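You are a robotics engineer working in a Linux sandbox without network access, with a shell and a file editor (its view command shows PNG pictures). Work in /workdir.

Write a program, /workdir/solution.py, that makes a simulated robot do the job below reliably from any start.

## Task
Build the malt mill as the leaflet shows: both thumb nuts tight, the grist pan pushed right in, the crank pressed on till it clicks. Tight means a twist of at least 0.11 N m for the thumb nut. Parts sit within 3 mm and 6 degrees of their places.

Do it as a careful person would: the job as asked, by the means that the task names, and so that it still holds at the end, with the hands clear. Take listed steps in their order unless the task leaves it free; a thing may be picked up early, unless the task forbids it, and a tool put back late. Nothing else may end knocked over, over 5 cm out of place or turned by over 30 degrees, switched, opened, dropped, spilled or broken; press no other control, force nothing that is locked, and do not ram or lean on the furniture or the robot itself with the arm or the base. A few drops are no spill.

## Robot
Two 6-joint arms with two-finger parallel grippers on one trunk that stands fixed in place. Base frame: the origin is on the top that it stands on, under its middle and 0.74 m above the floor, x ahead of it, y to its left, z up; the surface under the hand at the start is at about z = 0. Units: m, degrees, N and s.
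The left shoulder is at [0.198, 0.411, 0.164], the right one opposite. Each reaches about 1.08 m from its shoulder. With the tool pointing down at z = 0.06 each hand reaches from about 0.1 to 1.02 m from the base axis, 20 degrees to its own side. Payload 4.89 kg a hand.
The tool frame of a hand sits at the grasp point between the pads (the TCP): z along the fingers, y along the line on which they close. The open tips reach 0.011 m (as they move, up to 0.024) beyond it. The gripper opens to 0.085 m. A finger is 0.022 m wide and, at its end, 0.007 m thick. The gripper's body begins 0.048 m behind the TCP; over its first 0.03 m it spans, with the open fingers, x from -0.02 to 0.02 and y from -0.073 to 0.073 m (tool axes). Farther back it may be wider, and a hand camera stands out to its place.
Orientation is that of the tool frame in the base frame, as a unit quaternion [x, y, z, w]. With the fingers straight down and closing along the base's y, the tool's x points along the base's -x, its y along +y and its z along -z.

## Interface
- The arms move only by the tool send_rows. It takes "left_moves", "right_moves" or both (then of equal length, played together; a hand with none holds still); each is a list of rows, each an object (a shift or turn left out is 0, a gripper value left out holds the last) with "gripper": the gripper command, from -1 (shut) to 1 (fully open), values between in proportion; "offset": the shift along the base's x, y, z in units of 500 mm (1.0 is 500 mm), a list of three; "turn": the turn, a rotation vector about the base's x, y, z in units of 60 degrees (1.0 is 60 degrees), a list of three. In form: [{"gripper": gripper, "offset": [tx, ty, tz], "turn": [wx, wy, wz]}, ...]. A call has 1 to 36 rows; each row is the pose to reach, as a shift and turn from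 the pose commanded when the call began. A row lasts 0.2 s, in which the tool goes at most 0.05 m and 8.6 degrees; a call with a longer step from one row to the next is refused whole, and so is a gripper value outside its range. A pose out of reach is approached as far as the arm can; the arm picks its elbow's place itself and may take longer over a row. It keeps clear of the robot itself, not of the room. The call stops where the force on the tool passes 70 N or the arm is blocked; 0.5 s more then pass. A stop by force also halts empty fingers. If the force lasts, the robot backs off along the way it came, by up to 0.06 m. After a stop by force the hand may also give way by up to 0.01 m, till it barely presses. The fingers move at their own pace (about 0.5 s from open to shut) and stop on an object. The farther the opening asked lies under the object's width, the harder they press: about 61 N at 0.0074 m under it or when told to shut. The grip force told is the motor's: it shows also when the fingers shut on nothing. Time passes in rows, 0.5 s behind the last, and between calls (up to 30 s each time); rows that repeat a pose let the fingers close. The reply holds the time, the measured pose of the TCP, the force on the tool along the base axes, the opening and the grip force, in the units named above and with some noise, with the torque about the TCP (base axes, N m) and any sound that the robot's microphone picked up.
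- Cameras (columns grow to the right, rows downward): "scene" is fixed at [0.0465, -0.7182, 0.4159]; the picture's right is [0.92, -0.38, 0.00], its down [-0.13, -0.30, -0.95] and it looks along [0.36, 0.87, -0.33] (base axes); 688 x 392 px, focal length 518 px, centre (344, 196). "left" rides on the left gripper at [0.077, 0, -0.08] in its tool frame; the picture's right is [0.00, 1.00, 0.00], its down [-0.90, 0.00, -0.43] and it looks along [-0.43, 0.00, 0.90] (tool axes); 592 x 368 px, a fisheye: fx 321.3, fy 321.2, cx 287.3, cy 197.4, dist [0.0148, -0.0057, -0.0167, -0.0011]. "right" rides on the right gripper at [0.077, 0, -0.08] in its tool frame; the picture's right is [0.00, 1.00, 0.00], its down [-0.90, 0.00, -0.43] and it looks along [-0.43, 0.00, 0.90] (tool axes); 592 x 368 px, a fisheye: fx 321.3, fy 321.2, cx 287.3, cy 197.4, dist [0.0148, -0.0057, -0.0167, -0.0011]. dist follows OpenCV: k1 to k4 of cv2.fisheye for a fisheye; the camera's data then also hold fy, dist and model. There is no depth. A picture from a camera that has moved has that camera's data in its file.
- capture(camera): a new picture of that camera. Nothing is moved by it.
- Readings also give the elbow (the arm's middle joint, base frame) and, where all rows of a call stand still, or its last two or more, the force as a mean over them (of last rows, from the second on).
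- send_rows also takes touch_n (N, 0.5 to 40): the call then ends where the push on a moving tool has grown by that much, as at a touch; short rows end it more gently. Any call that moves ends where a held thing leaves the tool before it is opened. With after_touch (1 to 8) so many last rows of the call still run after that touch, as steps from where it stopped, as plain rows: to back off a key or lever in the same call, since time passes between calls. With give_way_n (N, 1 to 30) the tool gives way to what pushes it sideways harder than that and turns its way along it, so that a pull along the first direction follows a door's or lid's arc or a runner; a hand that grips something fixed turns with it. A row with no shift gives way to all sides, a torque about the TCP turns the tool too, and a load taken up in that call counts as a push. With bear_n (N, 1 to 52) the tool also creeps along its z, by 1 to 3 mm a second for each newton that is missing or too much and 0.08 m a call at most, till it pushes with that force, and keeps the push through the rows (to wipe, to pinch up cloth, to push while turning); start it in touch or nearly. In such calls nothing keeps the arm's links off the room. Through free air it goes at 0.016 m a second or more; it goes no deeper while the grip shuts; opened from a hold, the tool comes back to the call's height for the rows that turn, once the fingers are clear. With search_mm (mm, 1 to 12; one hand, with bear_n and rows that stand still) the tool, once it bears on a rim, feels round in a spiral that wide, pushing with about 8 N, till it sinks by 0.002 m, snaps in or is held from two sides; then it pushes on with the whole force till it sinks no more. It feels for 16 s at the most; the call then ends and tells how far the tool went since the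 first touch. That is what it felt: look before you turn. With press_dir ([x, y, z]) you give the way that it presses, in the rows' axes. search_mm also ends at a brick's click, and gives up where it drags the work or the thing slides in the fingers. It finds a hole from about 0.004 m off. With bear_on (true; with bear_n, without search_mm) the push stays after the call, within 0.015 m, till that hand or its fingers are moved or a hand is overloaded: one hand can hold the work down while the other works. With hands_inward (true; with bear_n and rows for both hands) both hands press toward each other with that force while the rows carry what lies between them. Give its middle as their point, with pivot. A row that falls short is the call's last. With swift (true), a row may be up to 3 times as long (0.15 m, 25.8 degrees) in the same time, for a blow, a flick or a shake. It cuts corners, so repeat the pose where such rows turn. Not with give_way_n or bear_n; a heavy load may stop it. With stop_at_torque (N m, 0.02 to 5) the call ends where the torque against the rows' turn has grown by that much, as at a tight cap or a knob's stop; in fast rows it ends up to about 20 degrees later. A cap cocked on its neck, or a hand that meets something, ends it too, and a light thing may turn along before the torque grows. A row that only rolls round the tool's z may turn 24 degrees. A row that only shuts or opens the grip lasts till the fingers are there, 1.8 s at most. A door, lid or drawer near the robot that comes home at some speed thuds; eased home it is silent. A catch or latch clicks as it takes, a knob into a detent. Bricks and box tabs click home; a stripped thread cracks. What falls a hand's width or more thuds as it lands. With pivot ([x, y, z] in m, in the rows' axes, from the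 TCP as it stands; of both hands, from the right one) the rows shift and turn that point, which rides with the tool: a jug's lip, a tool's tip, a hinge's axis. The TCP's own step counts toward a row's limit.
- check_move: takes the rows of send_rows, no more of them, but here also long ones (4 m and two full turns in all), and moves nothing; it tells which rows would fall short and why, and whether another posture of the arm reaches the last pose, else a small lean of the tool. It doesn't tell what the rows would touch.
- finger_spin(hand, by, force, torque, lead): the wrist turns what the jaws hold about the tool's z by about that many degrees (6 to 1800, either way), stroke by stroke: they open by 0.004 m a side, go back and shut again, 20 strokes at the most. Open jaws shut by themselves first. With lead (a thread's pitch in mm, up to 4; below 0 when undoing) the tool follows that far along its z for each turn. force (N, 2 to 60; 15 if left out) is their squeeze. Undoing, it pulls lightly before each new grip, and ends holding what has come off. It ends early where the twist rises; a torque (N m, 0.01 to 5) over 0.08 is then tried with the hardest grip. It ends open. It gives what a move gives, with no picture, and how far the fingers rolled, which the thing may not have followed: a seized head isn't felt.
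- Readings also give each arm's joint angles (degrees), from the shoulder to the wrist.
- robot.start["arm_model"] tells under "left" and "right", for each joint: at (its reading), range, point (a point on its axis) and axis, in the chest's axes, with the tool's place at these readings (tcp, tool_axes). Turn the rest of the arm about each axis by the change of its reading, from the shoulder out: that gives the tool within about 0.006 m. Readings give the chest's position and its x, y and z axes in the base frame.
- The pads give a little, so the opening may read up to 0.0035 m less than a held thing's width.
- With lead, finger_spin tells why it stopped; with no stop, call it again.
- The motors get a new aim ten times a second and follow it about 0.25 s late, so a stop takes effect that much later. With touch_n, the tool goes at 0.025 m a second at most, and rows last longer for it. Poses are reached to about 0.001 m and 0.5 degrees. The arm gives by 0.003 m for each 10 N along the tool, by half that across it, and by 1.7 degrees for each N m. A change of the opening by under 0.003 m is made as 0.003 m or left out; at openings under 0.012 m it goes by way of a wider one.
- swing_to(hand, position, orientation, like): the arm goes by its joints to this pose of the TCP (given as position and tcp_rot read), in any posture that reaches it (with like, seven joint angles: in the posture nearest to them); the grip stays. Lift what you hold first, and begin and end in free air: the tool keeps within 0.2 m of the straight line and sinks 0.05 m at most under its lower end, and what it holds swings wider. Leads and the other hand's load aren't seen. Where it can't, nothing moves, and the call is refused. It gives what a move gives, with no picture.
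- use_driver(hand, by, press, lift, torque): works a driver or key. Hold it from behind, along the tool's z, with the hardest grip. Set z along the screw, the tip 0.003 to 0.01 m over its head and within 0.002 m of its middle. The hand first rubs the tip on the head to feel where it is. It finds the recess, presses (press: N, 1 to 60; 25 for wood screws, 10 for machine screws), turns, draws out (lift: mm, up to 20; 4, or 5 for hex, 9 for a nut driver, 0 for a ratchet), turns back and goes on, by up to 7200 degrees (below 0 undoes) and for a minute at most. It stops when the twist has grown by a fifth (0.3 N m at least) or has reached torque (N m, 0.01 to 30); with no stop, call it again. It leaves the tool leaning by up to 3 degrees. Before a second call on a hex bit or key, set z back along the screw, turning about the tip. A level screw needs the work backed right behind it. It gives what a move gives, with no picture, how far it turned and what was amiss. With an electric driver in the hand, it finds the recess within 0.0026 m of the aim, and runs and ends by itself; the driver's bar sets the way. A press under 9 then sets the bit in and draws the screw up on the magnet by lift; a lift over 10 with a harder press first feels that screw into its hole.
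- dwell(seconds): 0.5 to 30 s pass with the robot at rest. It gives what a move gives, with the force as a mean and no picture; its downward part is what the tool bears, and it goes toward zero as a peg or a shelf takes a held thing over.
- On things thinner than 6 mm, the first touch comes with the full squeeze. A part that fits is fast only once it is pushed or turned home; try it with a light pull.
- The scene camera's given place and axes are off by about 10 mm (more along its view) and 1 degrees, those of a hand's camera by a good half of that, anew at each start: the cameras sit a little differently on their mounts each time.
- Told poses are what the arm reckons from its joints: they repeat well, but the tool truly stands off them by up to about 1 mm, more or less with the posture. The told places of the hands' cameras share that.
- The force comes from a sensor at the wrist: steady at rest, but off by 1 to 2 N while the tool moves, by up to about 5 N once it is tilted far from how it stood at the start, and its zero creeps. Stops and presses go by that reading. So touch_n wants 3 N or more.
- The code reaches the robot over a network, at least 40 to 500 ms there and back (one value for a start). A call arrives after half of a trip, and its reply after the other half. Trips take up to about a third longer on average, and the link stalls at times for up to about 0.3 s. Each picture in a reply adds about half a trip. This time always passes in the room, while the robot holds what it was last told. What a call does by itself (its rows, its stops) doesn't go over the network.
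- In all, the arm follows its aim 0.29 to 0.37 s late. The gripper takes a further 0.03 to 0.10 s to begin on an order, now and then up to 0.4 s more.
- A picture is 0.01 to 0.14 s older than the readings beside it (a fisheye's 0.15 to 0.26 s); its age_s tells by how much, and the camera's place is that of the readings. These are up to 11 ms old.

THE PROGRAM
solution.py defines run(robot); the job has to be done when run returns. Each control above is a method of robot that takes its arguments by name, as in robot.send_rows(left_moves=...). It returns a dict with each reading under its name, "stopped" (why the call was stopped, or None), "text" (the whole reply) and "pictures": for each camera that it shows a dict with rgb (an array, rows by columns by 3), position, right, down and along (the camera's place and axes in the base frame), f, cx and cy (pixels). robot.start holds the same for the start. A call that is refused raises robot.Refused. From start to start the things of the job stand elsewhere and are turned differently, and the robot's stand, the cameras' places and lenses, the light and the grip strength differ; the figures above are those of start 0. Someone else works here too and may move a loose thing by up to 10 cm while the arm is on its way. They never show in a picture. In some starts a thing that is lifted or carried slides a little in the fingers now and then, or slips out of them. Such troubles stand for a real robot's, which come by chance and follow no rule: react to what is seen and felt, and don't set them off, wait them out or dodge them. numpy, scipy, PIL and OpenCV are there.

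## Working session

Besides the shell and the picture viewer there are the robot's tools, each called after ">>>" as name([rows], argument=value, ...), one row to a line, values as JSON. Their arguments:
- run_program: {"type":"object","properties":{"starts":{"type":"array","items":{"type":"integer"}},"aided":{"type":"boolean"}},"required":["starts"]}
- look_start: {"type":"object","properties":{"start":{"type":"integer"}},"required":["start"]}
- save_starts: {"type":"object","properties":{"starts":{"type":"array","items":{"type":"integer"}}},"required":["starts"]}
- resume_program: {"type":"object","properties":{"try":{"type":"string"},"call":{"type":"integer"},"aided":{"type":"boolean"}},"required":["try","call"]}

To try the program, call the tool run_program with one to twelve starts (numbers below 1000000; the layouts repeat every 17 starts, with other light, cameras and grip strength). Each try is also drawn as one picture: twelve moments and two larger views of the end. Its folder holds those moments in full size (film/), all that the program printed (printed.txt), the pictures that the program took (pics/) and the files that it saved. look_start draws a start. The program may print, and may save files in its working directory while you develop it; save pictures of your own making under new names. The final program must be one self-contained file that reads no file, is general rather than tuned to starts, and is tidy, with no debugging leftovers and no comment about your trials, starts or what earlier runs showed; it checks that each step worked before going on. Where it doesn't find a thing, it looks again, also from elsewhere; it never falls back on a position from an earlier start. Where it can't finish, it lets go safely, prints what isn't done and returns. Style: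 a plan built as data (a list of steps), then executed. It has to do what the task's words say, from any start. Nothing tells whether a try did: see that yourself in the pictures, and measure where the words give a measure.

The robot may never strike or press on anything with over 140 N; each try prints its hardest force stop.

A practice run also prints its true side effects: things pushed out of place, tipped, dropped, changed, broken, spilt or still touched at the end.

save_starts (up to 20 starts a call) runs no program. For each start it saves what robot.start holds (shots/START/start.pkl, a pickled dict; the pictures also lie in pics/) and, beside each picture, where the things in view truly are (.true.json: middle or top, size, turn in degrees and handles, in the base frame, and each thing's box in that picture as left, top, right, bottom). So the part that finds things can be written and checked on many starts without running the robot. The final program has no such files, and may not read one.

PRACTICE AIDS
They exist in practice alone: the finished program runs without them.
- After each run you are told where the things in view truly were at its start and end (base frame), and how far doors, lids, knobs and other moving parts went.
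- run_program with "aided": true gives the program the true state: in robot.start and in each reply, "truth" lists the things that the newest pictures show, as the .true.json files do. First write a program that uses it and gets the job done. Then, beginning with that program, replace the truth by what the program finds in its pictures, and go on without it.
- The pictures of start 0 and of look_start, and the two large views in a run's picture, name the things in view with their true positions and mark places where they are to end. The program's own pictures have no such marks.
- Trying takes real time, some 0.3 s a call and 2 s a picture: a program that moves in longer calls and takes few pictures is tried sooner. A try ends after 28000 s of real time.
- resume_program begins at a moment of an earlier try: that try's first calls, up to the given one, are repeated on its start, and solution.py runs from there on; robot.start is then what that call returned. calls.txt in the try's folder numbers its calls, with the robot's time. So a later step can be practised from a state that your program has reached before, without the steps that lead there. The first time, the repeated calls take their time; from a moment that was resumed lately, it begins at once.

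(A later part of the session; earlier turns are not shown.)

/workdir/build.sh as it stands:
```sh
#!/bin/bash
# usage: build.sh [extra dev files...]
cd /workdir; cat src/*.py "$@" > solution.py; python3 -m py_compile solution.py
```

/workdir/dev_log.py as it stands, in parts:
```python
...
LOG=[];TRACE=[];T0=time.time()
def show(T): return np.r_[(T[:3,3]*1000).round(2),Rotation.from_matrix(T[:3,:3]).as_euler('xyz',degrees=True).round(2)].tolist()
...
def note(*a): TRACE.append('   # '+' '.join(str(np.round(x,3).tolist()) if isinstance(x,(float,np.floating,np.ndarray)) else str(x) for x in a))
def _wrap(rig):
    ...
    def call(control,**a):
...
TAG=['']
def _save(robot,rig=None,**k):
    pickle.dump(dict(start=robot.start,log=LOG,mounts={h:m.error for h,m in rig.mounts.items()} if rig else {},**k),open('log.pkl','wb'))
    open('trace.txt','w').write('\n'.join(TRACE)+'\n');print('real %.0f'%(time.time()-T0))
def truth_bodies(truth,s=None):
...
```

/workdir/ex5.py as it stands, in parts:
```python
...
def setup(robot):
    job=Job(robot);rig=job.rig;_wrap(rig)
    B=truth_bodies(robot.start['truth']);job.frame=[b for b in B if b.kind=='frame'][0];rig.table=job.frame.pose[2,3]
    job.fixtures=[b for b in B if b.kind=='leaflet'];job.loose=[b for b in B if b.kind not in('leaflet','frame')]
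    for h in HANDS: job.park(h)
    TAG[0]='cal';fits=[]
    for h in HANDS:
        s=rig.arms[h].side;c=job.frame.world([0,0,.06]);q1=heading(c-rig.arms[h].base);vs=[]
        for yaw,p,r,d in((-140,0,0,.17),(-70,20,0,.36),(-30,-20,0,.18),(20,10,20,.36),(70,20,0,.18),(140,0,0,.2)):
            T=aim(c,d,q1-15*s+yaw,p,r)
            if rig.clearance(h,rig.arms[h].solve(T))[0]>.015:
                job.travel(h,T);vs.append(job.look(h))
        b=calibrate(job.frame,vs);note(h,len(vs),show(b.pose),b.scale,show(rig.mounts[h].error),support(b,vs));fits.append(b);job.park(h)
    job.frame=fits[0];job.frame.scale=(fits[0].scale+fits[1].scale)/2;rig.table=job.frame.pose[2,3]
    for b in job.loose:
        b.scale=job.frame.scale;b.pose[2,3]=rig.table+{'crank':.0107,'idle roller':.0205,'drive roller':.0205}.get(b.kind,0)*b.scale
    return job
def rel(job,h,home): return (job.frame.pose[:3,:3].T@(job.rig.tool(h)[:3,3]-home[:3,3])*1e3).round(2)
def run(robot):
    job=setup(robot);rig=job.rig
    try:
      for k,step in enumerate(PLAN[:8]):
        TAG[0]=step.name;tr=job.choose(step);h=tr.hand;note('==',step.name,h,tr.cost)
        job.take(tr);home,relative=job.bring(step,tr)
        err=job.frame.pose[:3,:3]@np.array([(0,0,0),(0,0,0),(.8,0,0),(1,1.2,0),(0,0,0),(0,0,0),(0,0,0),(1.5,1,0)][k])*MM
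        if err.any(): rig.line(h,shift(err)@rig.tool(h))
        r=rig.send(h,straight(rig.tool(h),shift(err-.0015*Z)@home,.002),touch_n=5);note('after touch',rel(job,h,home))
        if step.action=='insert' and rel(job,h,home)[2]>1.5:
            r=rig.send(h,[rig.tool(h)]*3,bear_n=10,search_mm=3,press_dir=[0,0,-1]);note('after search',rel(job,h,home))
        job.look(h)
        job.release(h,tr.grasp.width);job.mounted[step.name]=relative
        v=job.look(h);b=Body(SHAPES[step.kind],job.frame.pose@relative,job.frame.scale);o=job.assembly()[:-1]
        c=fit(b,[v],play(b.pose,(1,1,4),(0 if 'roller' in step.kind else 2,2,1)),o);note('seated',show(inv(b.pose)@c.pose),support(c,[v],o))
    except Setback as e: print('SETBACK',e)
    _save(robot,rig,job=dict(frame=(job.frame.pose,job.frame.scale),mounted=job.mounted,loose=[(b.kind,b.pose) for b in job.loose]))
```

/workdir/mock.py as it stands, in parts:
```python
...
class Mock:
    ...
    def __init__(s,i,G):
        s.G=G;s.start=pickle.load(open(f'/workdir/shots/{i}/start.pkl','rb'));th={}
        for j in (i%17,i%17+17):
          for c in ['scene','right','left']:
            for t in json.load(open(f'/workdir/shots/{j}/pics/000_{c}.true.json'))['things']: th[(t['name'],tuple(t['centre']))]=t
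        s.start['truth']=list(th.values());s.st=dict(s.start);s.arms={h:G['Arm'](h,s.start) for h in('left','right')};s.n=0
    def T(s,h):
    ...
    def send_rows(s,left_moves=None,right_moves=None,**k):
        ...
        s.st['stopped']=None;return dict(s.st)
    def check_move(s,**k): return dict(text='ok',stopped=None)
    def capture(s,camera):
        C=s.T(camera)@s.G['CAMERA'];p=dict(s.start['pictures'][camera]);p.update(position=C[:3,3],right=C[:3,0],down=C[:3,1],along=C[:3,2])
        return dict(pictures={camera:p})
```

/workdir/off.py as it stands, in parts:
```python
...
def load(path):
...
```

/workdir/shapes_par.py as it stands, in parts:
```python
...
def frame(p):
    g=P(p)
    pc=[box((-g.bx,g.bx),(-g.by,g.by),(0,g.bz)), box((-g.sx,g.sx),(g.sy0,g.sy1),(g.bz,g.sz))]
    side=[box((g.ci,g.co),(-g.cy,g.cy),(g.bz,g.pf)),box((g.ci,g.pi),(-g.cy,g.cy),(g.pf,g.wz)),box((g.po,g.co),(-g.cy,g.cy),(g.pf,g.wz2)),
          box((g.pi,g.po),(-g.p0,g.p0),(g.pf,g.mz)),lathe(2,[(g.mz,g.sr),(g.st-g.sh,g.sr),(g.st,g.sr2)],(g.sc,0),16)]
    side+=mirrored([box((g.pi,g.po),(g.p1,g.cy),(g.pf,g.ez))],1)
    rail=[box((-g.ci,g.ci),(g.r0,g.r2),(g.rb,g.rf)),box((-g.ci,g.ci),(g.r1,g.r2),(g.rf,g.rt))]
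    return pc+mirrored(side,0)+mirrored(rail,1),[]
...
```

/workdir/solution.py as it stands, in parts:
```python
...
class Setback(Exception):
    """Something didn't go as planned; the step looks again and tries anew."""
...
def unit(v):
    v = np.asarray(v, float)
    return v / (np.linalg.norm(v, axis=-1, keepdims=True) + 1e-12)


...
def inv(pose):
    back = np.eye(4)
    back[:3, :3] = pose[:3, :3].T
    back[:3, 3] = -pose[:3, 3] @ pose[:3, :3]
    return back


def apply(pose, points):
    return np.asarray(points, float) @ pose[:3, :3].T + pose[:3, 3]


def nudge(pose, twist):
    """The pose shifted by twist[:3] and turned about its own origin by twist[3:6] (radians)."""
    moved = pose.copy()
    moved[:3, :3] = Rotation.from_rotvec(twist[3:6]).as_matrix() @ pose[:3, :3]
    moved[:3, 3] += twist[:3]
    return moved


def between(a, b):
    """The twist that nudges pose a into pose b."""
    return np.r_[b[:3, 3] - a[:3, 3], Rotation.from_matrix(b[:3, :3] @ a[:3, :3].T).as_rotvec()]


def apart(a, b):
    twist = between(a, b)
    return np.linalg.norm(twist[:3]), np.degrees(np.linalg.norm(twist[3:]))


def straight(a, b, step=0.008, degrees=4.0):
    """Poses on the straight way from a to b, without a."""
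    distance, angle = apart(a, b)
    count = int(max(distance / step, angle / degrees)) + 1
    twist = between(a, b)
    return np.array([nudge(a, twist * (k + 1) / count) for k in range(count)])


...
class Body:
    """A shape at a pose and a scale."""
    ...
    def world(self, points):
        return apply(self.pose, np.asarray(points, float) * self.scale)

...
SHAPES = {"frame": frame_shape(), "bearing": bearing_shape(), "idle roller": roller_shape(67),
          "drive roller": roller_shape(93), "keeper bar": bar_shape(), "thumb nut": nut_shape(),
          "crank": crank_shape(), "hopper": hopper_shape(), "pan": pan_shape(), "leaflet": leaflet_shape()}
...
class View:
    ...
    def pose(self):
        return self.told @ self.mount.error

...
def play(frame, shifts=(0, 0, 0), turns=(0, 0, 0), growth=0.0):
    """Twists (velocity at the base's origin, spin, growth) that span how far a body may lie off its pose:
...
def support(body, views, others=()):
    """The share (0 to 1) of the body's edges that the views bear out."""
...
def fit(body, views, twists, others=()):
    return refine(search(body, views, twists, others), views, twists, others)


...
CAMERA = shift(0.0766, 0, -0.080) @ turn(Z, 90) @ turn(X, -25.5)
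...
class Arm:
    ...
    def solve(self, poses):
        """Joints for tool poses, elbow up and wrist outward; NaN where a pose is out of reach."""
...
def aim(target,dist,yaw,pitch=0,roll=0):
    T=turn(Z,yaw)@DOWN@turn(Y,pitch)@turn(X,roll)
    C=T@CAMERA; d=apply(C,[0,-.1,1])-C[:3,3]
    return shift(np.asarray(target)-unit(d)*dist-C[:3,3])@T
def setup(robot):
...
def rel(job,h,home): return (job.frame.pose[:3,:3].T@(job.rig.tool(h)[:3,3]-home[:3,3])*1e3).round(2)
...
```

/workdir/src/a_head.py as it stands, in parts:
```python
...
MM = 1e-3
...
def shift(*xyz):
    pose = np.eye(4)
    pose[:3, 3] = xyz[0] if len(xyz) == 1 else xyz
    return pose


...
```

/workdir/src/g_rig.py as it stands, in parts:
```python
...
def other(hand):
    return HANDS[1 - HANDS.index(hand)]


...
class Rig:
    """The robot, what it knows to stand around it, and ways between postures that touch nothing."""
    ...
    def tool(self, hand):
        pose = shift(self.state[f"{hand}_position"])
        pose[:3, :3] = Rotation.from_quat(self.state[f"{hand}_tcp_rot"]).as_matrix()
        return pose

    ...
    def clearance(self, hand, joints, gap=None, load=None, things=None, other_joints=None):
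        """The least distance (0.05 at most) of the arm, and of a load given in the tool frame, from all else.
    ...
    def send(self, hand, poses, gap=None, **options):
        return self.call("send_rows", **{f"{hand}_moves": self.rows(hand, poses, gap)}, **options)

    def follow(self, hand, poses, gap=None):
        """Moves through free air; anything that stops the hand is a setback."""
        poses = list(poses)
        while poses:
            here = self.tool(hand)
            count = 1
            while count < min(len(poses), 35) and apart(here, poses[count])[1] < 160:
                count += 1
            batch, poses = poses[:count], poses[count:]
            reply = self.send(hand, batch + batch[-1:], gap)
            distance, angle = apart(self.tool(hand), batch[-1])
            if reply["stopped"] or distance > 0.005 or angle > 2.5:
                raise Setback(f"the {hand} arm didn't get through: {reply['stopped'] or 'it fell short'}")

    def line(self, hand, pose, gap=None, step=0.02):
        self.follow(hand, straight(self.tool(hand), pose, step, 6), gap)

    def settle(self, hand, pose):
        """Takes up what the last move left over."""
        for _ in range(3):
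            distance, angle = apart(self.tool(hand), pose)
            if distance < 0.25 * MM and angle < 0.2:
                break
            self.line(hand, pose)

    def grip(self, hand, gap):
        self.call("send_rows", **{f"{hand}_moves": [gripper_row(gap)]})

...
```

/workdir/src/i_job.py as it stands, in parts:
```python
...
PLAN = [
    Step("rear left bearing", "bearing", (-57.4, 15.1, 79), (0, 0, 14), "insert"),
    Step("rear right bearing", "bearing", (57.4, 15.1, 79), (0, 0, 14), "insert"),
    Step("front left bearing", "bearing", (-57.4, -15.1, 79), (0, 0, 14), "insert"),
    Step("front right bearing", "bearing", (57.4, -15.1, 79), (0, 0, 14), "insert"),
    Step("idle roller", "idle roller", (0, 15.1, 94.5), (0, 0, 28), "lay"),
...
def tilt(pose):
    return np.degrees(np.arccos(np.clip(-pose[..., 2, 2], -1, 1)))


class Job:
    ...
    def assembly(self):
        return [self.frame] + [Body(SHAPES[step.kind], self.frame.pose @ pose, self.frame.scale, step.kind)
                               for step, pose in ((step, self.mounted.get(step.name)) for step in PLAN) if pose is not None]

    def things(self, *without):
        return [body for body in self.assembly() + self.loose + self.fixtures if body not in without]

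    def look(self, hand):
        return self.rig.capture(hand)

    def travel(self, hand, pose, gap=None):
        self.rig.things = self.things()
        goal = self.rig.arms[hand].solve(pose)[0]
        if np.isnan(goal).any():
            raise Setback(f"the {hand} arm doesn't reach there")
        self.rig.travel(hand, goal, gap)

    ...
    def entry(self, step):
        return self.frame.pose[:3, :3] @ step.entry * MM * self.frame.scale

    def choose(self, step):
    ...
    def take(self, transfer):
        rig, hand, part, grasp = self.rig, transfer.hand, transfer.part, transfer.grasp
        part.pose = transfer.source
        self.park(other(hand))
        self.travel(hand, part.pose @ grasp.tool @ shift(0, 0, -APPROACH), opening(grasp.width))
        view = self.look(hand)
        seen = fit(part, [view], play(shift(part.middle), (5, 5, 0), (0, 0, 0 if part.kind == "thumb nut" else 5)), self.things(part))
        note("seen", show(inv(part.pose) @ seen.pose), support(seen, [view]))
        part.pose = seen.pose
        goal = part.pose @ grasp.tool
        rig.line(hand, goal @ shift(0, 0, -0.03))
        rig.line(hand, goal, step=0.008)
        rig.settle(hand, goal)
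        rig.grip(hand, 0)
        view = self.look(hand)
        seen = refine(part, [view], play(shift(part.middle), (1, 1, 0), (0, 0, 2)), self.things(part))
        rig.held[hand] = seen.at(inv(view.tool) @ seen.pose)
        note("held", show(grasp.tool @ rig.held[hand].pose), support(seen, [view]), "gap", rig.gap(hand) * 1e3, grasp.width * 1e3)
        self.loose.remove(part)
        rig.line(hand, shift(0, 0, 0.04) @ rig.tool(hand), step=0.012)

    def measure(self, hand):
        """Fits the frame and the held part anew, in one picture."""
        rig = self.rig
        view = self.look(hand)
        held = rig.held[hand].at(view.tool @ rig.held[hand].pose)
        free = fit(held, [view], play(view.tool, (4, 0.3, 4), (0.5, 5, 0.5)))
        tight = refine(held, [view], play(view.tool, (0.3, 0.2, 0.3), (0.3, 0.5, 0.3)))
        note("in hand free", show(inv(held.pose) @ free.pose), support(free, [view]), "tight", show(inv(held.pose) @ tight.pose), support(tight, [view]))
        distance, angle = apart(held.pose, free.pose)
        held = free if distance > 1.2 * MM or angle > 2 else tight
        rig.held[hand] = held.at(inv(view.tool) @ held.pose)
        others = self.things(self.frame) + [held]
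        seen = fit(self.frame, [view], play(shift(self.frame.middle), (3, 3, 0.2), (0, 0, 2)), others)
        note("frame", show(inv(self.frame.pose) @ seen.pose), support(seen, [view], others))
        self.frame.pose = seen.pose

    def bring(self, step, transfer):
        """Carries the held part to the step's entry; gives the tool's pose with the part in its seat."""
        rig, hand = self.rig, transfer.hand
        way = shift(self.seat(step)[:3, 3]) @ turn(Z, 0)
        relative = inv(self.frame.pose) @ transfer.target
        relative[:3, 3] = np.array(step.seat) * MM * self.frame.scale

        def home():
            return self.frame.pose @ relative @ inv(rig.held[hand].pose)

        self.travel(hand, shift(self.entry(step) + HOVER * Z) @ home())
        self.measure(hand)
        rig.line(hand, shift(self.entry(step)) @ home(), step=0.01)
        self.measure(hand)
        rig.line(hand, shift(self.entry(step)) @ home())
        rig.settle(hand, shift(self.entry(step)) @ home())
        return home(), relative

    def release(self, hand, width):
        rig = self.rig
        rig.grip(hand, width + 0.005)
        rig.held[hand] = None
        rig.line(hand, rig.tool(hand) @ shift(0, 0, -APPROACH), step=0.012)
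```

View /workdir/v/a.png

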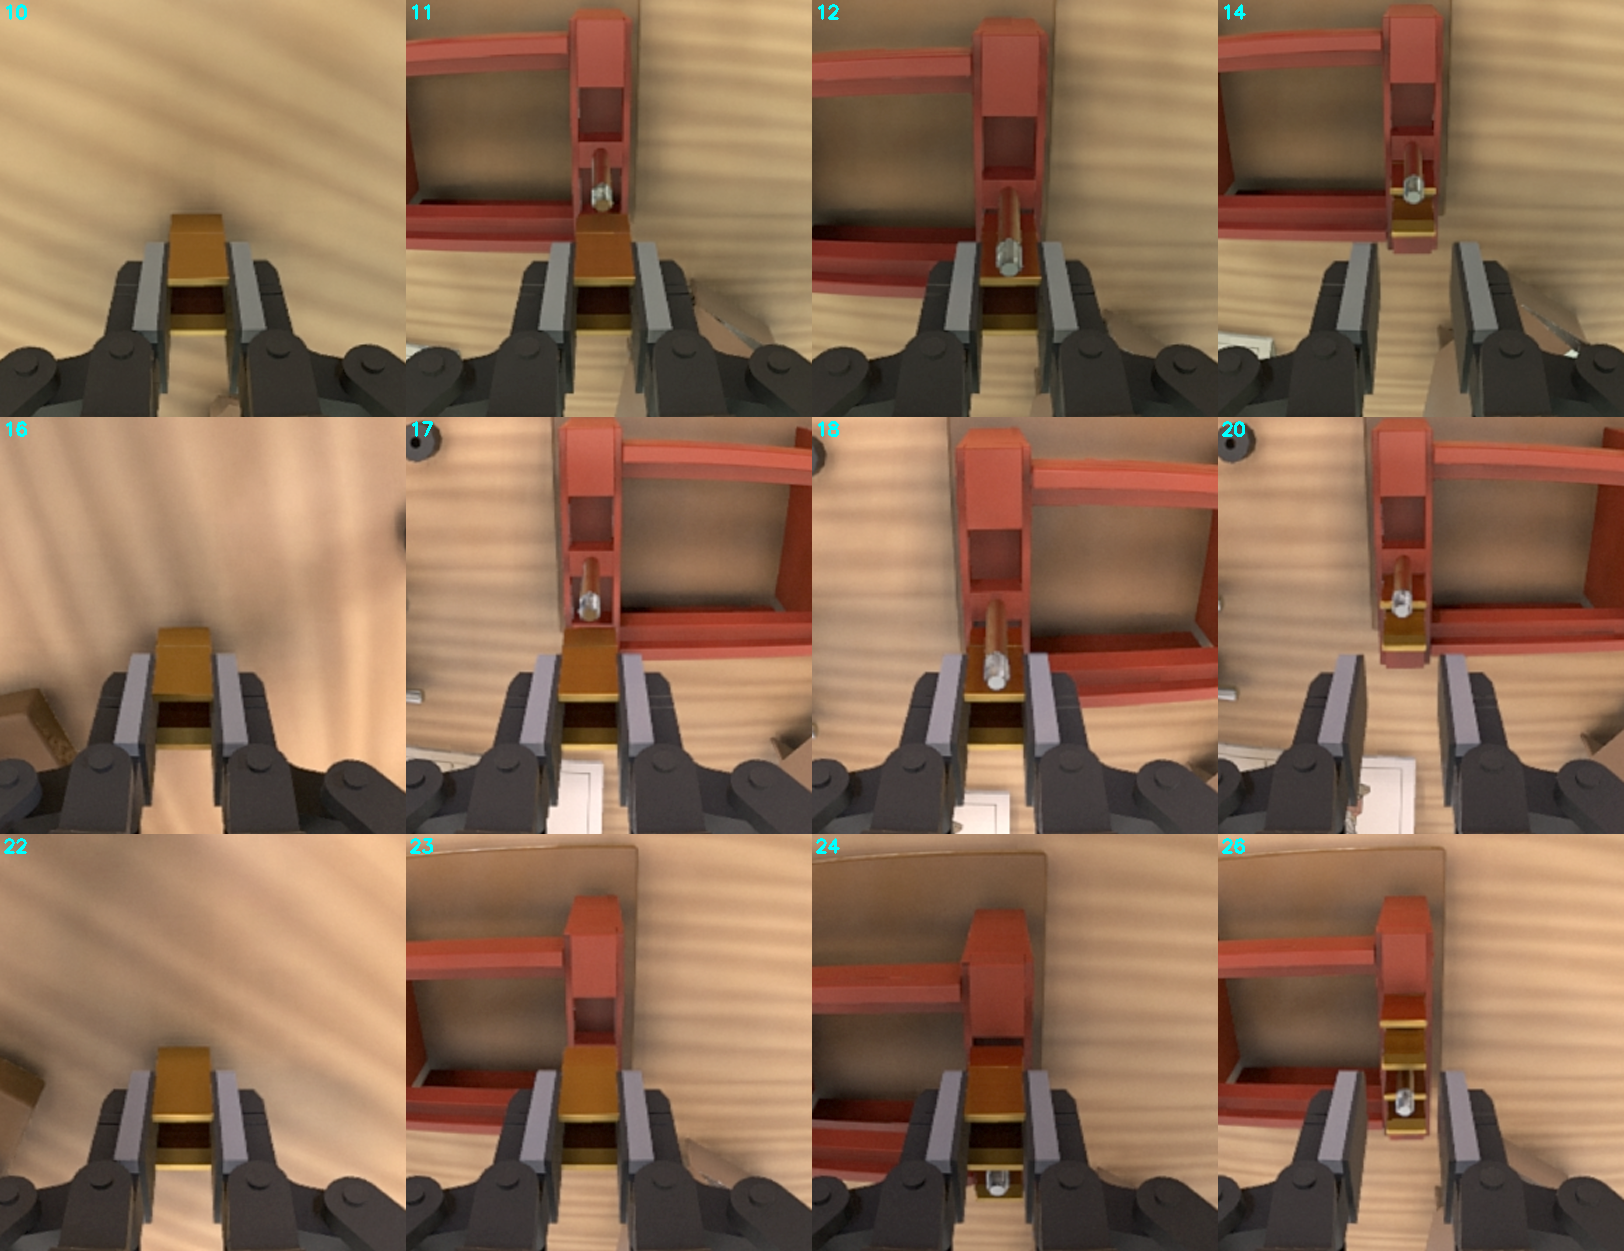

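```bash
cd /workdir
python3 - <<'E'
s=open('/workdir/ex5.py').read()
s=s[:s.index('def run(robot)')]
s=s.replace("""    job.frame=fits[0];""","""    th={}
    for tr in [robot.start['truth']]+[e['truth'] or [] for e in LOG]:
        for t in tr: th[(t['name'],tuple(np.round(t['centre'],2)))]=t
    job.loose=[b for b in truth_bodies(list(th.values())) if b.kind not in('leaflet','frame')];note(len(job.loose),'loose')
    job.frame=fits[0];""")
open('/workdir/exlib.py','w').write(s)
s=open('/workdir/src/i_job.py').read()
s=s.replace("held = free if distance > 1.2 * MM or angle > 2 else tight","held = free if distance > 4 * MM or angle > 3 else tight")
s=s.replace("        rig.settle(hand, goal)\n","").replace("        rig.settle(hand, shift(self.entry(step)) @ home())\n","")
open('/workdir/src/i_job.py','w').write(s)
E
cat > ex6.py <<'E'
def run(robot):
    rig=Rig(robot);_wrap(rig);h='right';out=[]
    def mv(d,n=1):
        r=robot.send_rows(right_moves=[{'offset':list(np.array(d)*MM/.5)}]*n);out.append(f"{d} {(np.array(r['right_position'])*1e3).round(1).tolist()} {r['right_joint angles']} {r['right_tcp_rot']}")
    mv((0,0,0));mv((0,0,-30));
    for k in range(3):mv((0,0,0))
    for k in range(12):mv((.25,0,0))
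    for k in range(12):mv((-.25,0,0))
    for k in range(4):mv((0,10,0));mv((0,-10,0))
    mv((0,0,0),20)
    r=robot.dwell(seconds=3);out.append(str(r['right_position']))
    print('\n'.join(out))
E
./build.sh dev_log.py ex6.py
```

```text
(no output)
```

>>> run_program(starts=[4], aided=true)

```text
start 4: the program ran to its end; ended at 52 s after 39 calls; force stops 0; side effects: none; picture: runs/008_start4/film.png
truly, at the start (base frame, m): mill frame middle [0.356, 0.003, 0.055], turned -88.0 degrees; bronze bearing middle [0.251, 0.116, 0.007], turned 123.0 degrees; bronze bearing middle [0.246, 0.218, 0.007], turned 114.0 degrees; bronze bearing middle [0.233, -0.079, 0.007], turned -13.0 degrees; drive roller middle [0.414, -0.246, 0.011], turned -1.0 degrees; idle roller middle [0.484, -0.234, 0.011], turned 179.0 degrees; keeper bar middle [0.188, 0.035, 0.001], turned -171.0 degrees; keeper bar middle [0.333, 0.266, 0.001], turned -91.0 degrees; malt hopper middle [0.531, 0.145, 0.042], turned -125.0 degrees; grist pan middle [0.368, 0.436, 0.011], turned -94.0 degrees; thumb nut middle [0.151, -0.103, -0.001], turned 25.0 degrees; thumb nut middle [0.321, -0.15, -0.001], turned -18.0 degrees; mill crank middle [0.276, -0.33, 0.001], turned -16.0 degrees; leaflet middle [0.656, -0.267, 0.132], turned -91.0 degrees; roller cradle middle [0.449, -0.234, -0.004], turned -91.0 degrees
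truly, at the end (base frame, m): mill frame middle [0.356, 0.003, 0.055], turned -88.0 degrees; bronze bearing middle [0.251, 0.116, 0.007], turned 123.0 degrees; bronze bearing middle [0.246, 0.218, 0.007], turned 114.0 degrees; bronze bearing middle [0.233, -0.079, 0.007], turned -13.0 degrees; drive roller middle [0.414, -0.246, 0.011], turned -1.0 degrees; idle roller middle [0.484, -0.234, 0.011], turned 179.0 degrees; keeper bar middle [0.188, 0.035, 0.001], turned -171.0 degrees; keeper bar middle [0.333, 0.266, 0.001], turned -91.0 degrees; malt hopper middle [0.531, 0.145, 0.042], turned -125.0 degrees; grist pan middle [0.368, 0.436, 0.011], turned -94.0 degrees; thumb nut middle [0.151, -0.103, -0.001], turned 25.0 degrees; thumb nut middle [0.321, -0.15, -0.001], turned -18.0 degrees; mill crank middle [0.276, -0.33, 0.001], turned -16.0 degrees; leaflet middle [0.656, -0.267, 0.132], turned -91.0 degrees; roller cradle middle [0.449, -0.234, -0.004], turned -91.0 degrees
, 0.0, 95.4, 97.0, 90.0, 10.7] [0.001, 1.0, 0.0, -0.001]
(0.25, 0, 0) [527.7, -195.9, 298.4] [10.6, 1.6, 0.0, 95.4, 97.0, 90.0, 10.7] [0.001, 1.0, 0.0, 0.0]
(0.25, 0, 0) [527.7, -195.9, 298.4] [10.6, 1.6, 0.0, 95.4, 97.0, 90.0, 10.7] [0.001, 1.0, 0.0, 0.0]
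(0.25, 0, 0) [527.7, -195.9, 298.4] [10.6, 1.6, 0.0, 95.4, 97.0, 90.0, 10.7] [0.001, 1.0, 0.0, 0.0]
(-0.25, 0, 0) [527.7, -195.9, 298.4] [10.6, 1.6, 0.0, 95.4, 97.0, 90.0, 10.7] [0.001, 1.0, 0.0, 0.0]
(-0.25, 0, 0) [527.7, -195.9, 298.4] [10.6, 1.6, 0.0, 95.4, 97.0, 90.0, 10.7] [0.001, 1.0, 0.0, 0.0]
(-0.25, 0, 0) [527.7, -195.9, 298.4] [10.6, 1.6, 0.0, 95.4, 97.0, 90.0, 10.7] [0.001, 1.0, 0.0, 0.0]
(-0.25, 0, 0) [527.7, -195.9, 298.4] [10.6, 1.6, 0.0, 95.4, 97.0, 90.0, 10.7] [0.001, 1.0, 0.0, 0.0]
(-0.25, 0, 0) [526.8, -195.8, 298.5] [10.7, 1.5, 0.0, 95.6, 97.1, 90.0, 10.7] [0.001, 1.0, 0.0, 0.0]
(-0.25, 0, 0) [526.8, -195.8, 298.4] [10.6, 1.5, 0.0, 95.6, 97.1, 90.0, 10.7] [0.001, 1.0, 0.0, 0.0]
(-0.25, 0, 0) [526.8, -195.8, 298.4] [10.6, 1.5, 0.0, 95.6, 97.1, 90.0, 10.7] [0.001, 1.0, 0.0, 0.0]
(-0.25, 0, 0) [526.8, -195.8, 298.5] [10.6, 1.5, 0.0, 95.6, 97.1, 90.0, 10.7] [0.001, 1.0, 0.0, 0.0]
(-0.25, 0, 0) [526.8, -195.8, 298.5] [10.6, 1.5, 0.0, 95.6, 97.1, 90.0, 10.7] [0.001, 1.0, 0.0, 0.0]
(-0.25, 0, 0) [525.8, -195.5, 298.4] [10.7, 1.4, 0.0, 95.7, 97.1, 90.0, 10.7] [0.001, 1.0, 0.0, 0.0]
(-0.25, 0, 0) [525.8, -195.6, 298.3] [10.7, 1.4, 0.0, 95.7, 97.1, 90.0, 10.7] [0.001, 1.0, 0.0, 0.0]
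(-0.25, 0, 0) [525.8, -195.6, 298.3] [10.7, 1.4, 0.0, 95.7, 97.1, 90.0, 10.7] [0.001, 1.0, 0.0, 0.0]
(0, 10, 0) [525.2, -185.7, 298.2] [11.8, 2.0, 0.0, 95.1, 97.0, 90.0, 11.9] [0.001, 1.0, 0.0, -0.001]
(0, -10, 0) [525.8, -195.6, 298.4] [10.7, 1.4, 0.0, 95.7, 97.1, 89.9, 10.7] [0.001, 1.0, 0.001, 0.0]
(0, 10, 0) [525.1, -186.2, 298.1] [11.8, 1.9, 0.0, 95.2, 97.0, 90.0, 11.8] [0.001, 1.0, 0.0, -0.001]
(0, -10, 0) [525.7, -195.9, 298.3] [10.6, 1.3, 0.0, 95.8, 97.1, 89.9, 10.7] [0.001, 1.0, 0.001, 0.0]
(0, 10, 0) [525.0, -185.9, 297.8] [11.8, 2.0, 0.0, 95.2, 97.1, 90.0, 11.9] [0.001, 1.0, 0.0, -0.001]
(0, -10, 0) [525.7, -196.2, 298.8] [10.6, 1.3, 0.0, 95.7, 97.0, 89.9, 10.7] [0.001, 1.0, 0.001, 0.0]
(0, 10, 0) [525.3, -185.7, 298.4] [11.8, 2.0, 0.0, 95.1, 97.0, 90.0, 11.9] [0.001, 1.0, 0.0, -0.001]
(0, -10, 0) [525.5, -195.7, 298.6] [10.6, 1.3, 0.0, 95.7, 97.1, 89.9, 10.7] [0.001, 1.0, 0.001, 0.0]
(0, 0, 0) [525.4, -195.7, 298.5] [10.7, 1.4, 0.0, 95.7, 97.1, 90.0, 10.7] [0.001, 1.0, 0.0, 0.0]
[0.5254, -0.1957, 0.2985]
```

```bash
cd /workdir
python3 - <<'E'
s=open('/workdir/src/g_rig.py').read()
a=s.index('    def follow(');b=s.index('    def grip(')
s=s[:a]+'''    def follow(self, hand, poses, gap=None):
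        """Moves through free air; anything that stops the hand is a setback.

        The arm ignores steps of under a millimetre and lags behind long ones, so the last row is made short."""
        poses = list(poses)
        before = poses[-2] if len(poses) > 1 else self.tool(hand)
        last = apart(before, poses[-1])[0]
        if last > 5 * MM:
            poses.insert(-1, nudge(poses[-1], between(poses[-1], before) * 2.8 * MM / last))
        while poses:
            here = self.tool(hand)
            count = 1
            while count < min(len(poses), 36) and apart(here, poses[count])[1] < 160:
                count += 1
            batch, poses = poses[:count], poses[count:]
            reply = self.send(hand, batch, gap)
            distance, angle = apart(self.tool(hand), batch[-1])
            if reply["stopped"] or distance > 0.006 or angle > 3:
                raise Setback(f"the {hand} arm didn't get through: {reply['stopped'] or 'it fell short'}")

    def line(self, hand, pose, gap=None, step=0.02):
        self.follow(hand, straight(self.tool(hand), pose, step, 6), gap)

'''+s[b:]
open('/workdir/src/g_rig.py','w').write(s)
s=open('/workdir/src/i_job.py').read()
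s=s.replace('''        rig.line(hand, shift(self.entry(step)) @ home(), step=0.01)
        self.measure(hand)
        rig.line(hand, shift(self.entry(step)) @ home())
''','''        rig.line(hand, shift(self.entry(step) + 0.006 * Z) @ home(), step=0.01)
        self.measure(hand)
        rig.line(hand, shift(self.entry(step)) @ home())
''')
open('/workdir/src/i_job.py','w').write(s)
E
cat > ex7.py <<'E'
def side_look(job,h,target,avoid=None,d=.2):
    rig=job.rig;rig.things=job.things();best=None
    for yaw,p,r in itertools.product(range(0,360,30),(-25,0,20),(0,)):
        T=aim(target,d,yaw,p,r);q=rig.arms[h].solve(T)
        if rig.clearance(h,q)[0]>.02:
            c=unit(apply(T@CAMERA,[0,0,0])-target)@avoid
            if best is None or c>best[0]:best=c,T
    if best: job.travel(h,best[1]);return job.look(h)
def run(robot):
    job=setup(robot);rig=job.rig
    try:
      for k,step in enumerate(PLAN):
        TAG[0]=step.name;tr=job.choose(step);h=tr.hand;note('==',step.name,h,tr.cost,'tilt',tilt(tr.source@tr.grasp.tool),tilt(tr.target@tr.grasp.tool))
        job.take(tr);home,relative=job.bring(step,tr);note('entry',rel(job,h,home));R=job.frame.pose[:3,:3]
        if step.kind=='crank':
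            o=other(h);hub=job.frame.world([.09,-.015,.0945])
            rig.send(h,straight(rig.tool(h),shift(-.002*R[:,0])@home,.0025),touch_n=5);note('after touch',rel(job,h,home));job.look(h)
            if rel(job,h,home)[0]>11:
                rig.send(h,[rig.tool(h)]*3,bear_n=8,search_mm=3,press_dir=list(-R[:,0]));note('after search',rel(job,h,home))
            job.measure(h)
            rig.send(h,straight(rig.tool(h),shift(-.008*R[:,0])@home,.0025),touch_n=12);note('after push',rel(job,h,home));job.measure(h)
            rig.grip(h,.02);job.look(h);rig.held[h]=None;rig.call('dwell',seconds=3);job.look(h);rig.line(h,rig.tool(h)@shift(0,0,-.06));job.look(h)
            job.mounted[step.name]=shift(relative[:3,3]);side_look(job,h,hub,unit(R[:,0]-R[:,1]))
            note([t for t in LOG[-1]['truth'] if 'crank' in t['name'] or 'drive' in t['name'] or 'frame' in t['name']])
            continue
        if step.kind=='pan':
            rig.line(h,shift(R@[0,-.01,.003])@home,step=.008)
            rig.send(h,straight(rig.tool(h),shift(R@[0,-.01,-.003])@home,.0025),touch_n=3);note('after down',rel(job,h,home))
            rig.send(h,straight(rig.tool(h),shift(R@[0,.014,0])@rig.tool(h),.0025),touch_n=5);note('after in',rel(job,h,home))
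        else:
            rig.send(h,straight(rig.tool(h),shift(-(.003+.002*('roller' in step.kind))*Z)@home,.0025),touch_n=4 if step.action!='lay' else 6);note('after touch',rel(job,h,home))
        if step.action=='insert' and rel(job,h,home)[2]>2:
            rig.send(h,[rig.tool(h)]*3,bear_n=10,search_mm=3,press_dir=[0,0,-1]);note('after search',rel(job,h,home))
        if step.action=='screw':
            if k%2: rig.send(h,[rig.tool(h)]*3,bear_n=6,search_mm=2,press_dir=[0,0,-1]);note('after search',rel(job,h,home))
            job.look(h)
            for n in range(5):
                r=rig.call('finger_spin',hand=h,by=720,force=15,torque=.16,lead=1.0+.5*(k%2));note(r['text'][-300:].replace('\n',' | ') if n==0 else '',rel(job,h,home));job.look(h)
                if r['stopped']:break
        if step.kind=='drive roller':job.look(h)
        job.release(h,tr.grasp.width);job.mounted[step.name]=relative
        v=job.look(h);b=Body(SHAPES[step.kind],job.frame.pose@relative,job.frame.scale,step.kind);o=[x for x in job.assembly() if np.abs(x.pose-b.pose).max()>1e-9]
        c=fit(b,[v],play(b.pose,(1,1,4),(0 if 'roller' in step.kind else 2,2,1)),o);note('seated',show(inv(b.pose)@c.pose),support(c,[v],o))
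    except Setback as e: print('SETBACK',TAG[0],e)
    _save(robot,rig,job=dict(frame=(job.frame.pose,job.frame.scale),mounted=job.mounted,loose=[(b.kind,b.pose) for b in job.loose]))
E
cat > /tmp/mk.py <<'E'
import sys,os;sys.path.insert(0,'/workdir');os.makedirs('/tmp/m',exist_ok=True);os.chdir('/tmp/m')
import solution,mock,time
solution.calibrate=lambda b,v:b
solution.fit=solution.refine=lambda b,*a,**k:b
solution.support=lambda *a,**k:.5
for s in sys.argv[1:]:
  solution.TRACE.clear();solution.LOG.clear();print('start',s)
  t=time.time();solution.run(mock.Mock(int(s),vars(solution)));print([l[8:].split(' tilt')[0][-14:] for l in solution.TRACE if '==' in l])
E
python3 - <<'E'
s=open('/workdir/mock.py').read()
s=s.replace("    def check_move(","    def finger_spin(s,**k): return dict(s.st,stopped='tight')\n    def dwell(s,**k): return dict(s.st,stopped=None)\n    def check_move(").replace("return dict(pictures={camera:p})","return dict(pictures={camera:p},truth=s.start['truth'])")
s=s.replace("        s.start['truth']=list(th.values());","""        import os
        p=f'/workdir/layouts/{i%17}.json'
        if os.path.exists(p): th=dict(enumerate(json.load(open(p))))
        s.start['truth']=list(th.values());""")
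s=s.replace("for j in (i%17,i%17+17):","for j in (i%17,):").replace("open(f'/workdir/shots/{i}/start.pkl'","open(f'/workdir/shots/{i%17}/start.pkl'")
open('/workdir/mock.py','w').write(s)
E
mkdir -p layouts; python3 - <<'E'
# merged truth per layout (things hidden in one start's pictures may show in a sister start's)
import json,pickle,glob,numpy as np
for i in range(17):
    th=[]
    src=[json.load(open(f'/workdir/shots/{j}/pics/000_{c}.true.json'))['things'] for j in range(i,37,17) for c in('scene','right','left')]
    for p in glob.glob('/workdir/runs/006_start*/log.pkl'):
        if int(p.split('start')[1].split('/')[0])%17==i: src+=[e['truth'] for e in pickle.load(open(p,'rb'))['log']]
    for L in src:
        for t in L:
            if not any(u['name']==t['name'] and np.hypot(*np.subtract(u['centre'],t['centre'])[:2])<.02 for u in th): th.append({k:t[k] for k in('name','centre','size','yaw','tilt','foot_top_z')})
    z=[t for t in th if t['name']=='mill frame'][0]['foot_top_z'][0]
    json.dump(th,open(f'/workdir/layouts/{i}.json','w'));print(i,len(th),end='; ')
E
./build.sh dev_log.py exlib.py ex7.py && python3 /tmp/mk.py 4 10 15 9
```

```text
0 16; 1 16; 2 16; 3 16; 4 16; 5 16; 6 16; 7 16; 8 16; 9 16; 10 16; 11 16; 12 16; 13 15; 14 16; 15 16; 16 16; start 4
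SETBACK grist pan no grasp fits
real 19
['ing left 0.442', 'ng right 0.445', 'ng right 0.448', 'ng right 2.021', 'ler left 0.657', 'ler left 2.046', 'bar left 0.459', 'ar right 0.459', 'nut left 0.649', 'ut right 0.653', 'nk right 2.297', 'per left 0.136']
start 10
SETBACK front right bearing no free way for the right arm
real 26
['ng right 0.442', 'ing left 0.603', 'ing left 1.975', 'ng right 2.113']
start 15
SETBACK grist pan no grasp fits
real 43
['ng right 0.446', 'ng right 0.446', 'ing left 0.448', 'ing left 1.991', 'ller left 0.66', 'ler left 2.064', 'ar right 0.461', 'bar left 2.074', 'nut left 0.655', 'ut right 0.655', 'nk right 2.374', 'per left 0.137']
start 9
SETBACK crank no grasp fits
real 60
['ring left 0.45', 'ring left 0.45', 'ing left 0.458', 'ng right 2.107', 'er right 0.664', 'er right 2.485', 'ar right 0.463', ' bar left 0.51', 'ut right 2.564', 'ut right 3.223']
```

>>> run_program(starts=[4,21,15,32], aided=true)

```text
start 4: the program ran to its end; ended at 176 s after 68 calls; force stops 0; side effects: none; picture: runs/009_start4/film.png
truly, at the start (base frame, m): mill frame middle [0.356, 0.003, 0.055], turned -88.0 degrees; bronze bearing middle [0.251, 0.116, 0.007], turned 123.0 degrees; bronze bearing middle [0.246, 0.218, 0.007], turned 114.0 degrees; bronze bearing middle [0.233, -0.079, 0.007], turned -13.0 degrees; drive roller middle [0.414, -0.246, 0.011], turned -1.0 degrees; idle roller middle [0.484, -0.234, 0.011], turned 179.0 degrees; keeper bar middle [0.188, 0.035, 0.001], turned -171.0 degrees; keeper bar middle [0.333, 0.266, 0.001], turned -91.0 degrees; malt hopper middle [0.531, 0.145, 0.042], turned -125.0 degrees; grist pan middle [0.368, 0.436, 0.011], turned -94.0 degrees; thumb nut middle [0.151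, -0.103, -0.001], turned 25.0 degrees; thumb nut middle [0.321, -0.15, -0.001], turned -18.0 degrees; mill crank middle [0.276, -0.33, 0.001], turned -16.0 degrees; leaflet middle [0.656, -0.267, 0.132], turned -91.0 degrees; roller cradle middle [0.449, -0.234, -0.004], turned -91.0 degrees
truly, at the end (base frame, m): mill frame middle [0.356, 0.001, 0.055], turned -88.0 degrees; bronze bearing middle [0.075, 0.288, 0.007], turned 21.0 degrees; bronze bearing middle [0.252, 0.116, 0.007], turned 123.0 degrees; bronze bearing middle [0.369, 0.06, 0.087], turned 92.0 degrees; bronze bearing middle [0.373, -0.057, 0.087], turned -88.0 degrees; drive roller middle [0.414, -0.246, 0.011], turned -1.0 degrees; idle roller middle [0.484, -0.234, 0.011], turned 179.0 degrees; keeper bar middle [0.188, 0.035, 0.001], turned -171.0 degrees; keeper bar middle [0.333, 0.266, 0.001], turned -91.0 degrees; malt hopper middle [0.531, 0.145, 0.042], turned -125.0 degrees; grist pan middle [0.368, 0.436, 0.011], turned -94.0 degrees; thumb nut middle [0.151, -0.103, -0.001], turned 25.0 degrees; thumb nut middle [0.321, -0.15, -0.001], turned -18.0 degrees; mill crank middle [0.276, -0.33, 0.001], turned -16.0 degrees; roller cradle middle [0.449, -0.234, -0.004], turned -91.0 degrees
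SETBACK front left bearing the right arm didn't get through: stopped in row 5 (right hand): the held thing left the tool; the commanded pose is now the measured one
real 136

start 21: the program ran to its end; ended at 114 s after 50 calls; force stops 0; side effects: none; picture: runs/009_start21/film.png
truly, at the start (base frame, m): mill frame middle [0.356, 0.003, 0.055], turned -88.0 degrees; bronze bearing middle [0.075, 0.288, 0.007], turned 21.0 degrees; bronze bearing middle [0.251, 0.116, 0.007], turned 123.0 degrees; bronze bearing middle [0.246, 0.218, 0.007], turned 114.0 degrees; bronze bearing middle [0.233, -0.079, 0.007], turned -13.0 degrees; drive roller middle [0.414, -0.246, 0.011], turned -1.0 degrees; idle roller middle [0.484, -0.234, 0.011], turned 179.0 degrees; keeper bar middle [0.188, 0.035, 0.001], turned -171.0 degrees; keeper bar middle [0.333, 0.266, 0.001], turned -91.0 degrees; malt hopper middle [0.531, 0.145, 0.042], turned -125.0 degrees; grist pan middle [0.368, 0.436, 0.011], turned -94.0 degrees; thumb nut middle [0.151, -0.103, -0.001], turned 25.0 degrees; thumb nut middle [0.321, -0.15, -0.001], turned -18.0 degrees; mill crank middle [0.276, -0.33, 0.001], turned -16.0 degrees; leaflet middle [0.656, -0.267, 0.132], turned -91.0 degrees; roller cradle middle [0.449, -0.234, -0.004], turned -91.0 degrees
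truly, at the end (base frame, m): mill frame middle [0.356, 0.003, 0.055], turned -88.0 degrees; bronze bearing middle [0.075, 0.288, 0.007], turned 21.0 degrees; bronze bearing middle [0.251, 0.116, 0.007], turned 123.0 degrees; bronze bearing middle [0.368, 0.062, 0.087], turned 92.0 degrees; bronze bearing middle [0.264, -0.071, -0.002], turned 22.0 degrees; drive roller middle [0.414, -0.246, 0.011], turned -1.0 degrees; idle roller middle [0.484, -0.234, 0.011], turned 179.0 degrees; keeper bar middle [0.188, 0.035, 0.001], turned -171.0 degrees; keeper bar middle [0.333, 0.266, 0.001], turned -91.0 degrees; malt hopper middle [0.531, 0.145, 0.042], turned -125.0 degrees; grist pan middle [0.368, 0.436, 0.011], turned -94.0 degrees; thumb nut middle [0.151, -0.103, -0.001], turned 25.0 degrees; thumb nut middle [0.321, -0.15, -0.001], turned -18.0 degrees; mill crank middle [0.276, -0.33, 0.001], turned -16.0 degrees; roller cradle middle [0.449, -0.234, -0.004], turned -91.0 degrees
SETBACK rear right bearing the right arm didn't get through: stopped in row 5 (right hand): the held thing left the tool; the commanded pose is now the measured one
real 81

start 15: the program ran to its end; ended at 452 s after 241 calls; force stops 0; side effects: none; picture: runs/009_start15/film.png
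truly, at the start (base frame, m): mill frame middle [0.35, 0.031, 0.058], turned -86.0 degrees; bronze bearing middle [0.327, -0.118, 0.01], turned -132.0 degrees; bronze bearing middle [0.522, 0.285, 0.01], turned -177.0 degrees; bronze bearing middle [0.499, 0.057, 0.01], turned -64.0 degrees; bronze bearing middle [0.224, 0.368, 0.01], turned 38.0 degrees; drive roller middle [0.436, -0.169, 0.014], turned 10.0 degrees; idle roller middle [0.501, -0.144, 0.014], turned -170.0 degrees; keeper bar middle [0.196, 0.042, 0.004], turned -69.0 degrees; keeper bar middle [0.252, 0.464, 0.004], turned 133.0 degrees; malt hopper middle [0.312, 0.203, 0.045], turned 24.0 degrees; grist pan middle [0.413, 0.446, 0.014], turned 157.0 degrees; thumb nut middle [0.225, -0.076, 0.002], turned -93.0 degrees; thumb nut middle [0.225, -0.153, 0.002], turned 15.0 degrees; mill crank middle [0.198, -0.309, 0.004], turned 23.0 degrees; leaflet middle [0.658, -0.272, 0.125], turned -83.0 degrees; roller cradle middle [0.467, -0.15, -0.001], turned -80.0 degrees
truly, at the end (base frame, m): mill frame middle [0.35, 0.031, 0.058], turned -86.0 degrees; bronze bearing middle [0.338, -0.028, 0.09], turned 94.0 degrees; drive roller middle [0.335, 0.019, 0.089], turned 4.0 degrees; idle roller middle [0.365, 0.032, 0.089], turned 4.0 degrees; keeper bar middle [0.346, 0.09, 0.106], turned -86.0 degrees; keeper bar middle [0.354, -0.027, 0.106], turned 94.0 degrees; malt hopper middle [0.346, 0.031, 0.132], turned 94.0 degrees; grist pan middle [0.413, 0.446, 0.014], turned 157.0 degrees; thumb nut middle [0.348, 0.031, 0.108], turned 156.0 degrees; thumb nut middle [0.214, 0.139, 0.002], turned 102.0 degrees; mill crank middle [0.291, -0.077, 0.013], turned 168.0 degrees; roller cradle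 middle [0.467, -0.15, -0.001], turned -80.0 degrees; leaflet middle [0.658, -0.272, 0.125], turned -83.0 degrees
SETBACK grist pan no grasp fits
real 438

start 32: the program ran to its end; ended at 659 s after 248 calls; force stops 0; side effects: none; picture: runs/009_start32/film.png
truly, at the start (base frame, m): mill frame middle [0.35, 0.031, 0.058], turned -86.0 degrees; bronze bearing middle [0.327, -0.118, 0.01], turned -132.0 degrees; bronze bearing middle [0.522, 0.285, 0.01], turned -177.0 degrees; bronze bearing middle [0.499, 0.057, 0.01], turned -64.0 degrees; bronze bearing middle [0.224, 0.368, 0.01], turned 38.0 degrees; drive roller middle [0.436, -0.169, 0.014], turned 10.0 degrees; idle roller middle [0.501, -0.144, 0.014], turned -170.0 degrees; keeper bar middle [0.196, 0.042, 0.004], turned -69.0 degrees; keeper bar middle [0.252, 0.464, 0.004], turned 133.0 degrees; malt hopper middle [0.312, 0.203, 0.045], turned 24.0 degrees; grist pan middle [0.413, 0.446, 0.014], turned 157.0 degrees; thumb nut middle [0.225, -0.076, 0.002], turned -93.0 degrees; thumb nut middle [0.225, -0.153, 0.002], turned 15.0 degrees; mill crank middle [0.198, -0.309, 0.004], turned 23.0 degrees; leaflet middle [0.658, -0.272, 0.125], turned -83.0 degrees; roller cradle middle [0.467, -0.15, -0.001], turned -80.0 degrees
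truly, at the end (base frame, m): mill frame middle [0.348, 0.035, 0.058], turned -90.0 degrees; bronze bearing middle [0.333, -0.023, 0.09], turned 90.0 degrees; drive roller middle [0.333, 0.023, 0.089], turned 0.0 degrees; idle roller middle [0.364, 0.033, 0.089], turned 0.0 degrees; keeper bar middle [0.349, 0.093, 0.106], turned -92.0 degrees; keeper bar middle [0.348, -0.023, 0.106], turned 90.0 degrees; malt hopper middle [0.345, 0.034, 0.132], turned 90.0 degrees; grist pan middle [0.413, 0.446, 0.014], turned 157.0 degrees; thumb nut middle [0.347, 0.026, 0.108], turned -108.0 degrees; mill crank middle [0.292, -0.075, 0.004], turned -14.0 degrees; roller cradle middle [0.467, -0.15, -0.001], turned -80.0 degrees; leaflet middle [0.658, -0.272, 0.125], turned -83.0 degrees
SETBACK grist pan no grasp fits
real 692
```

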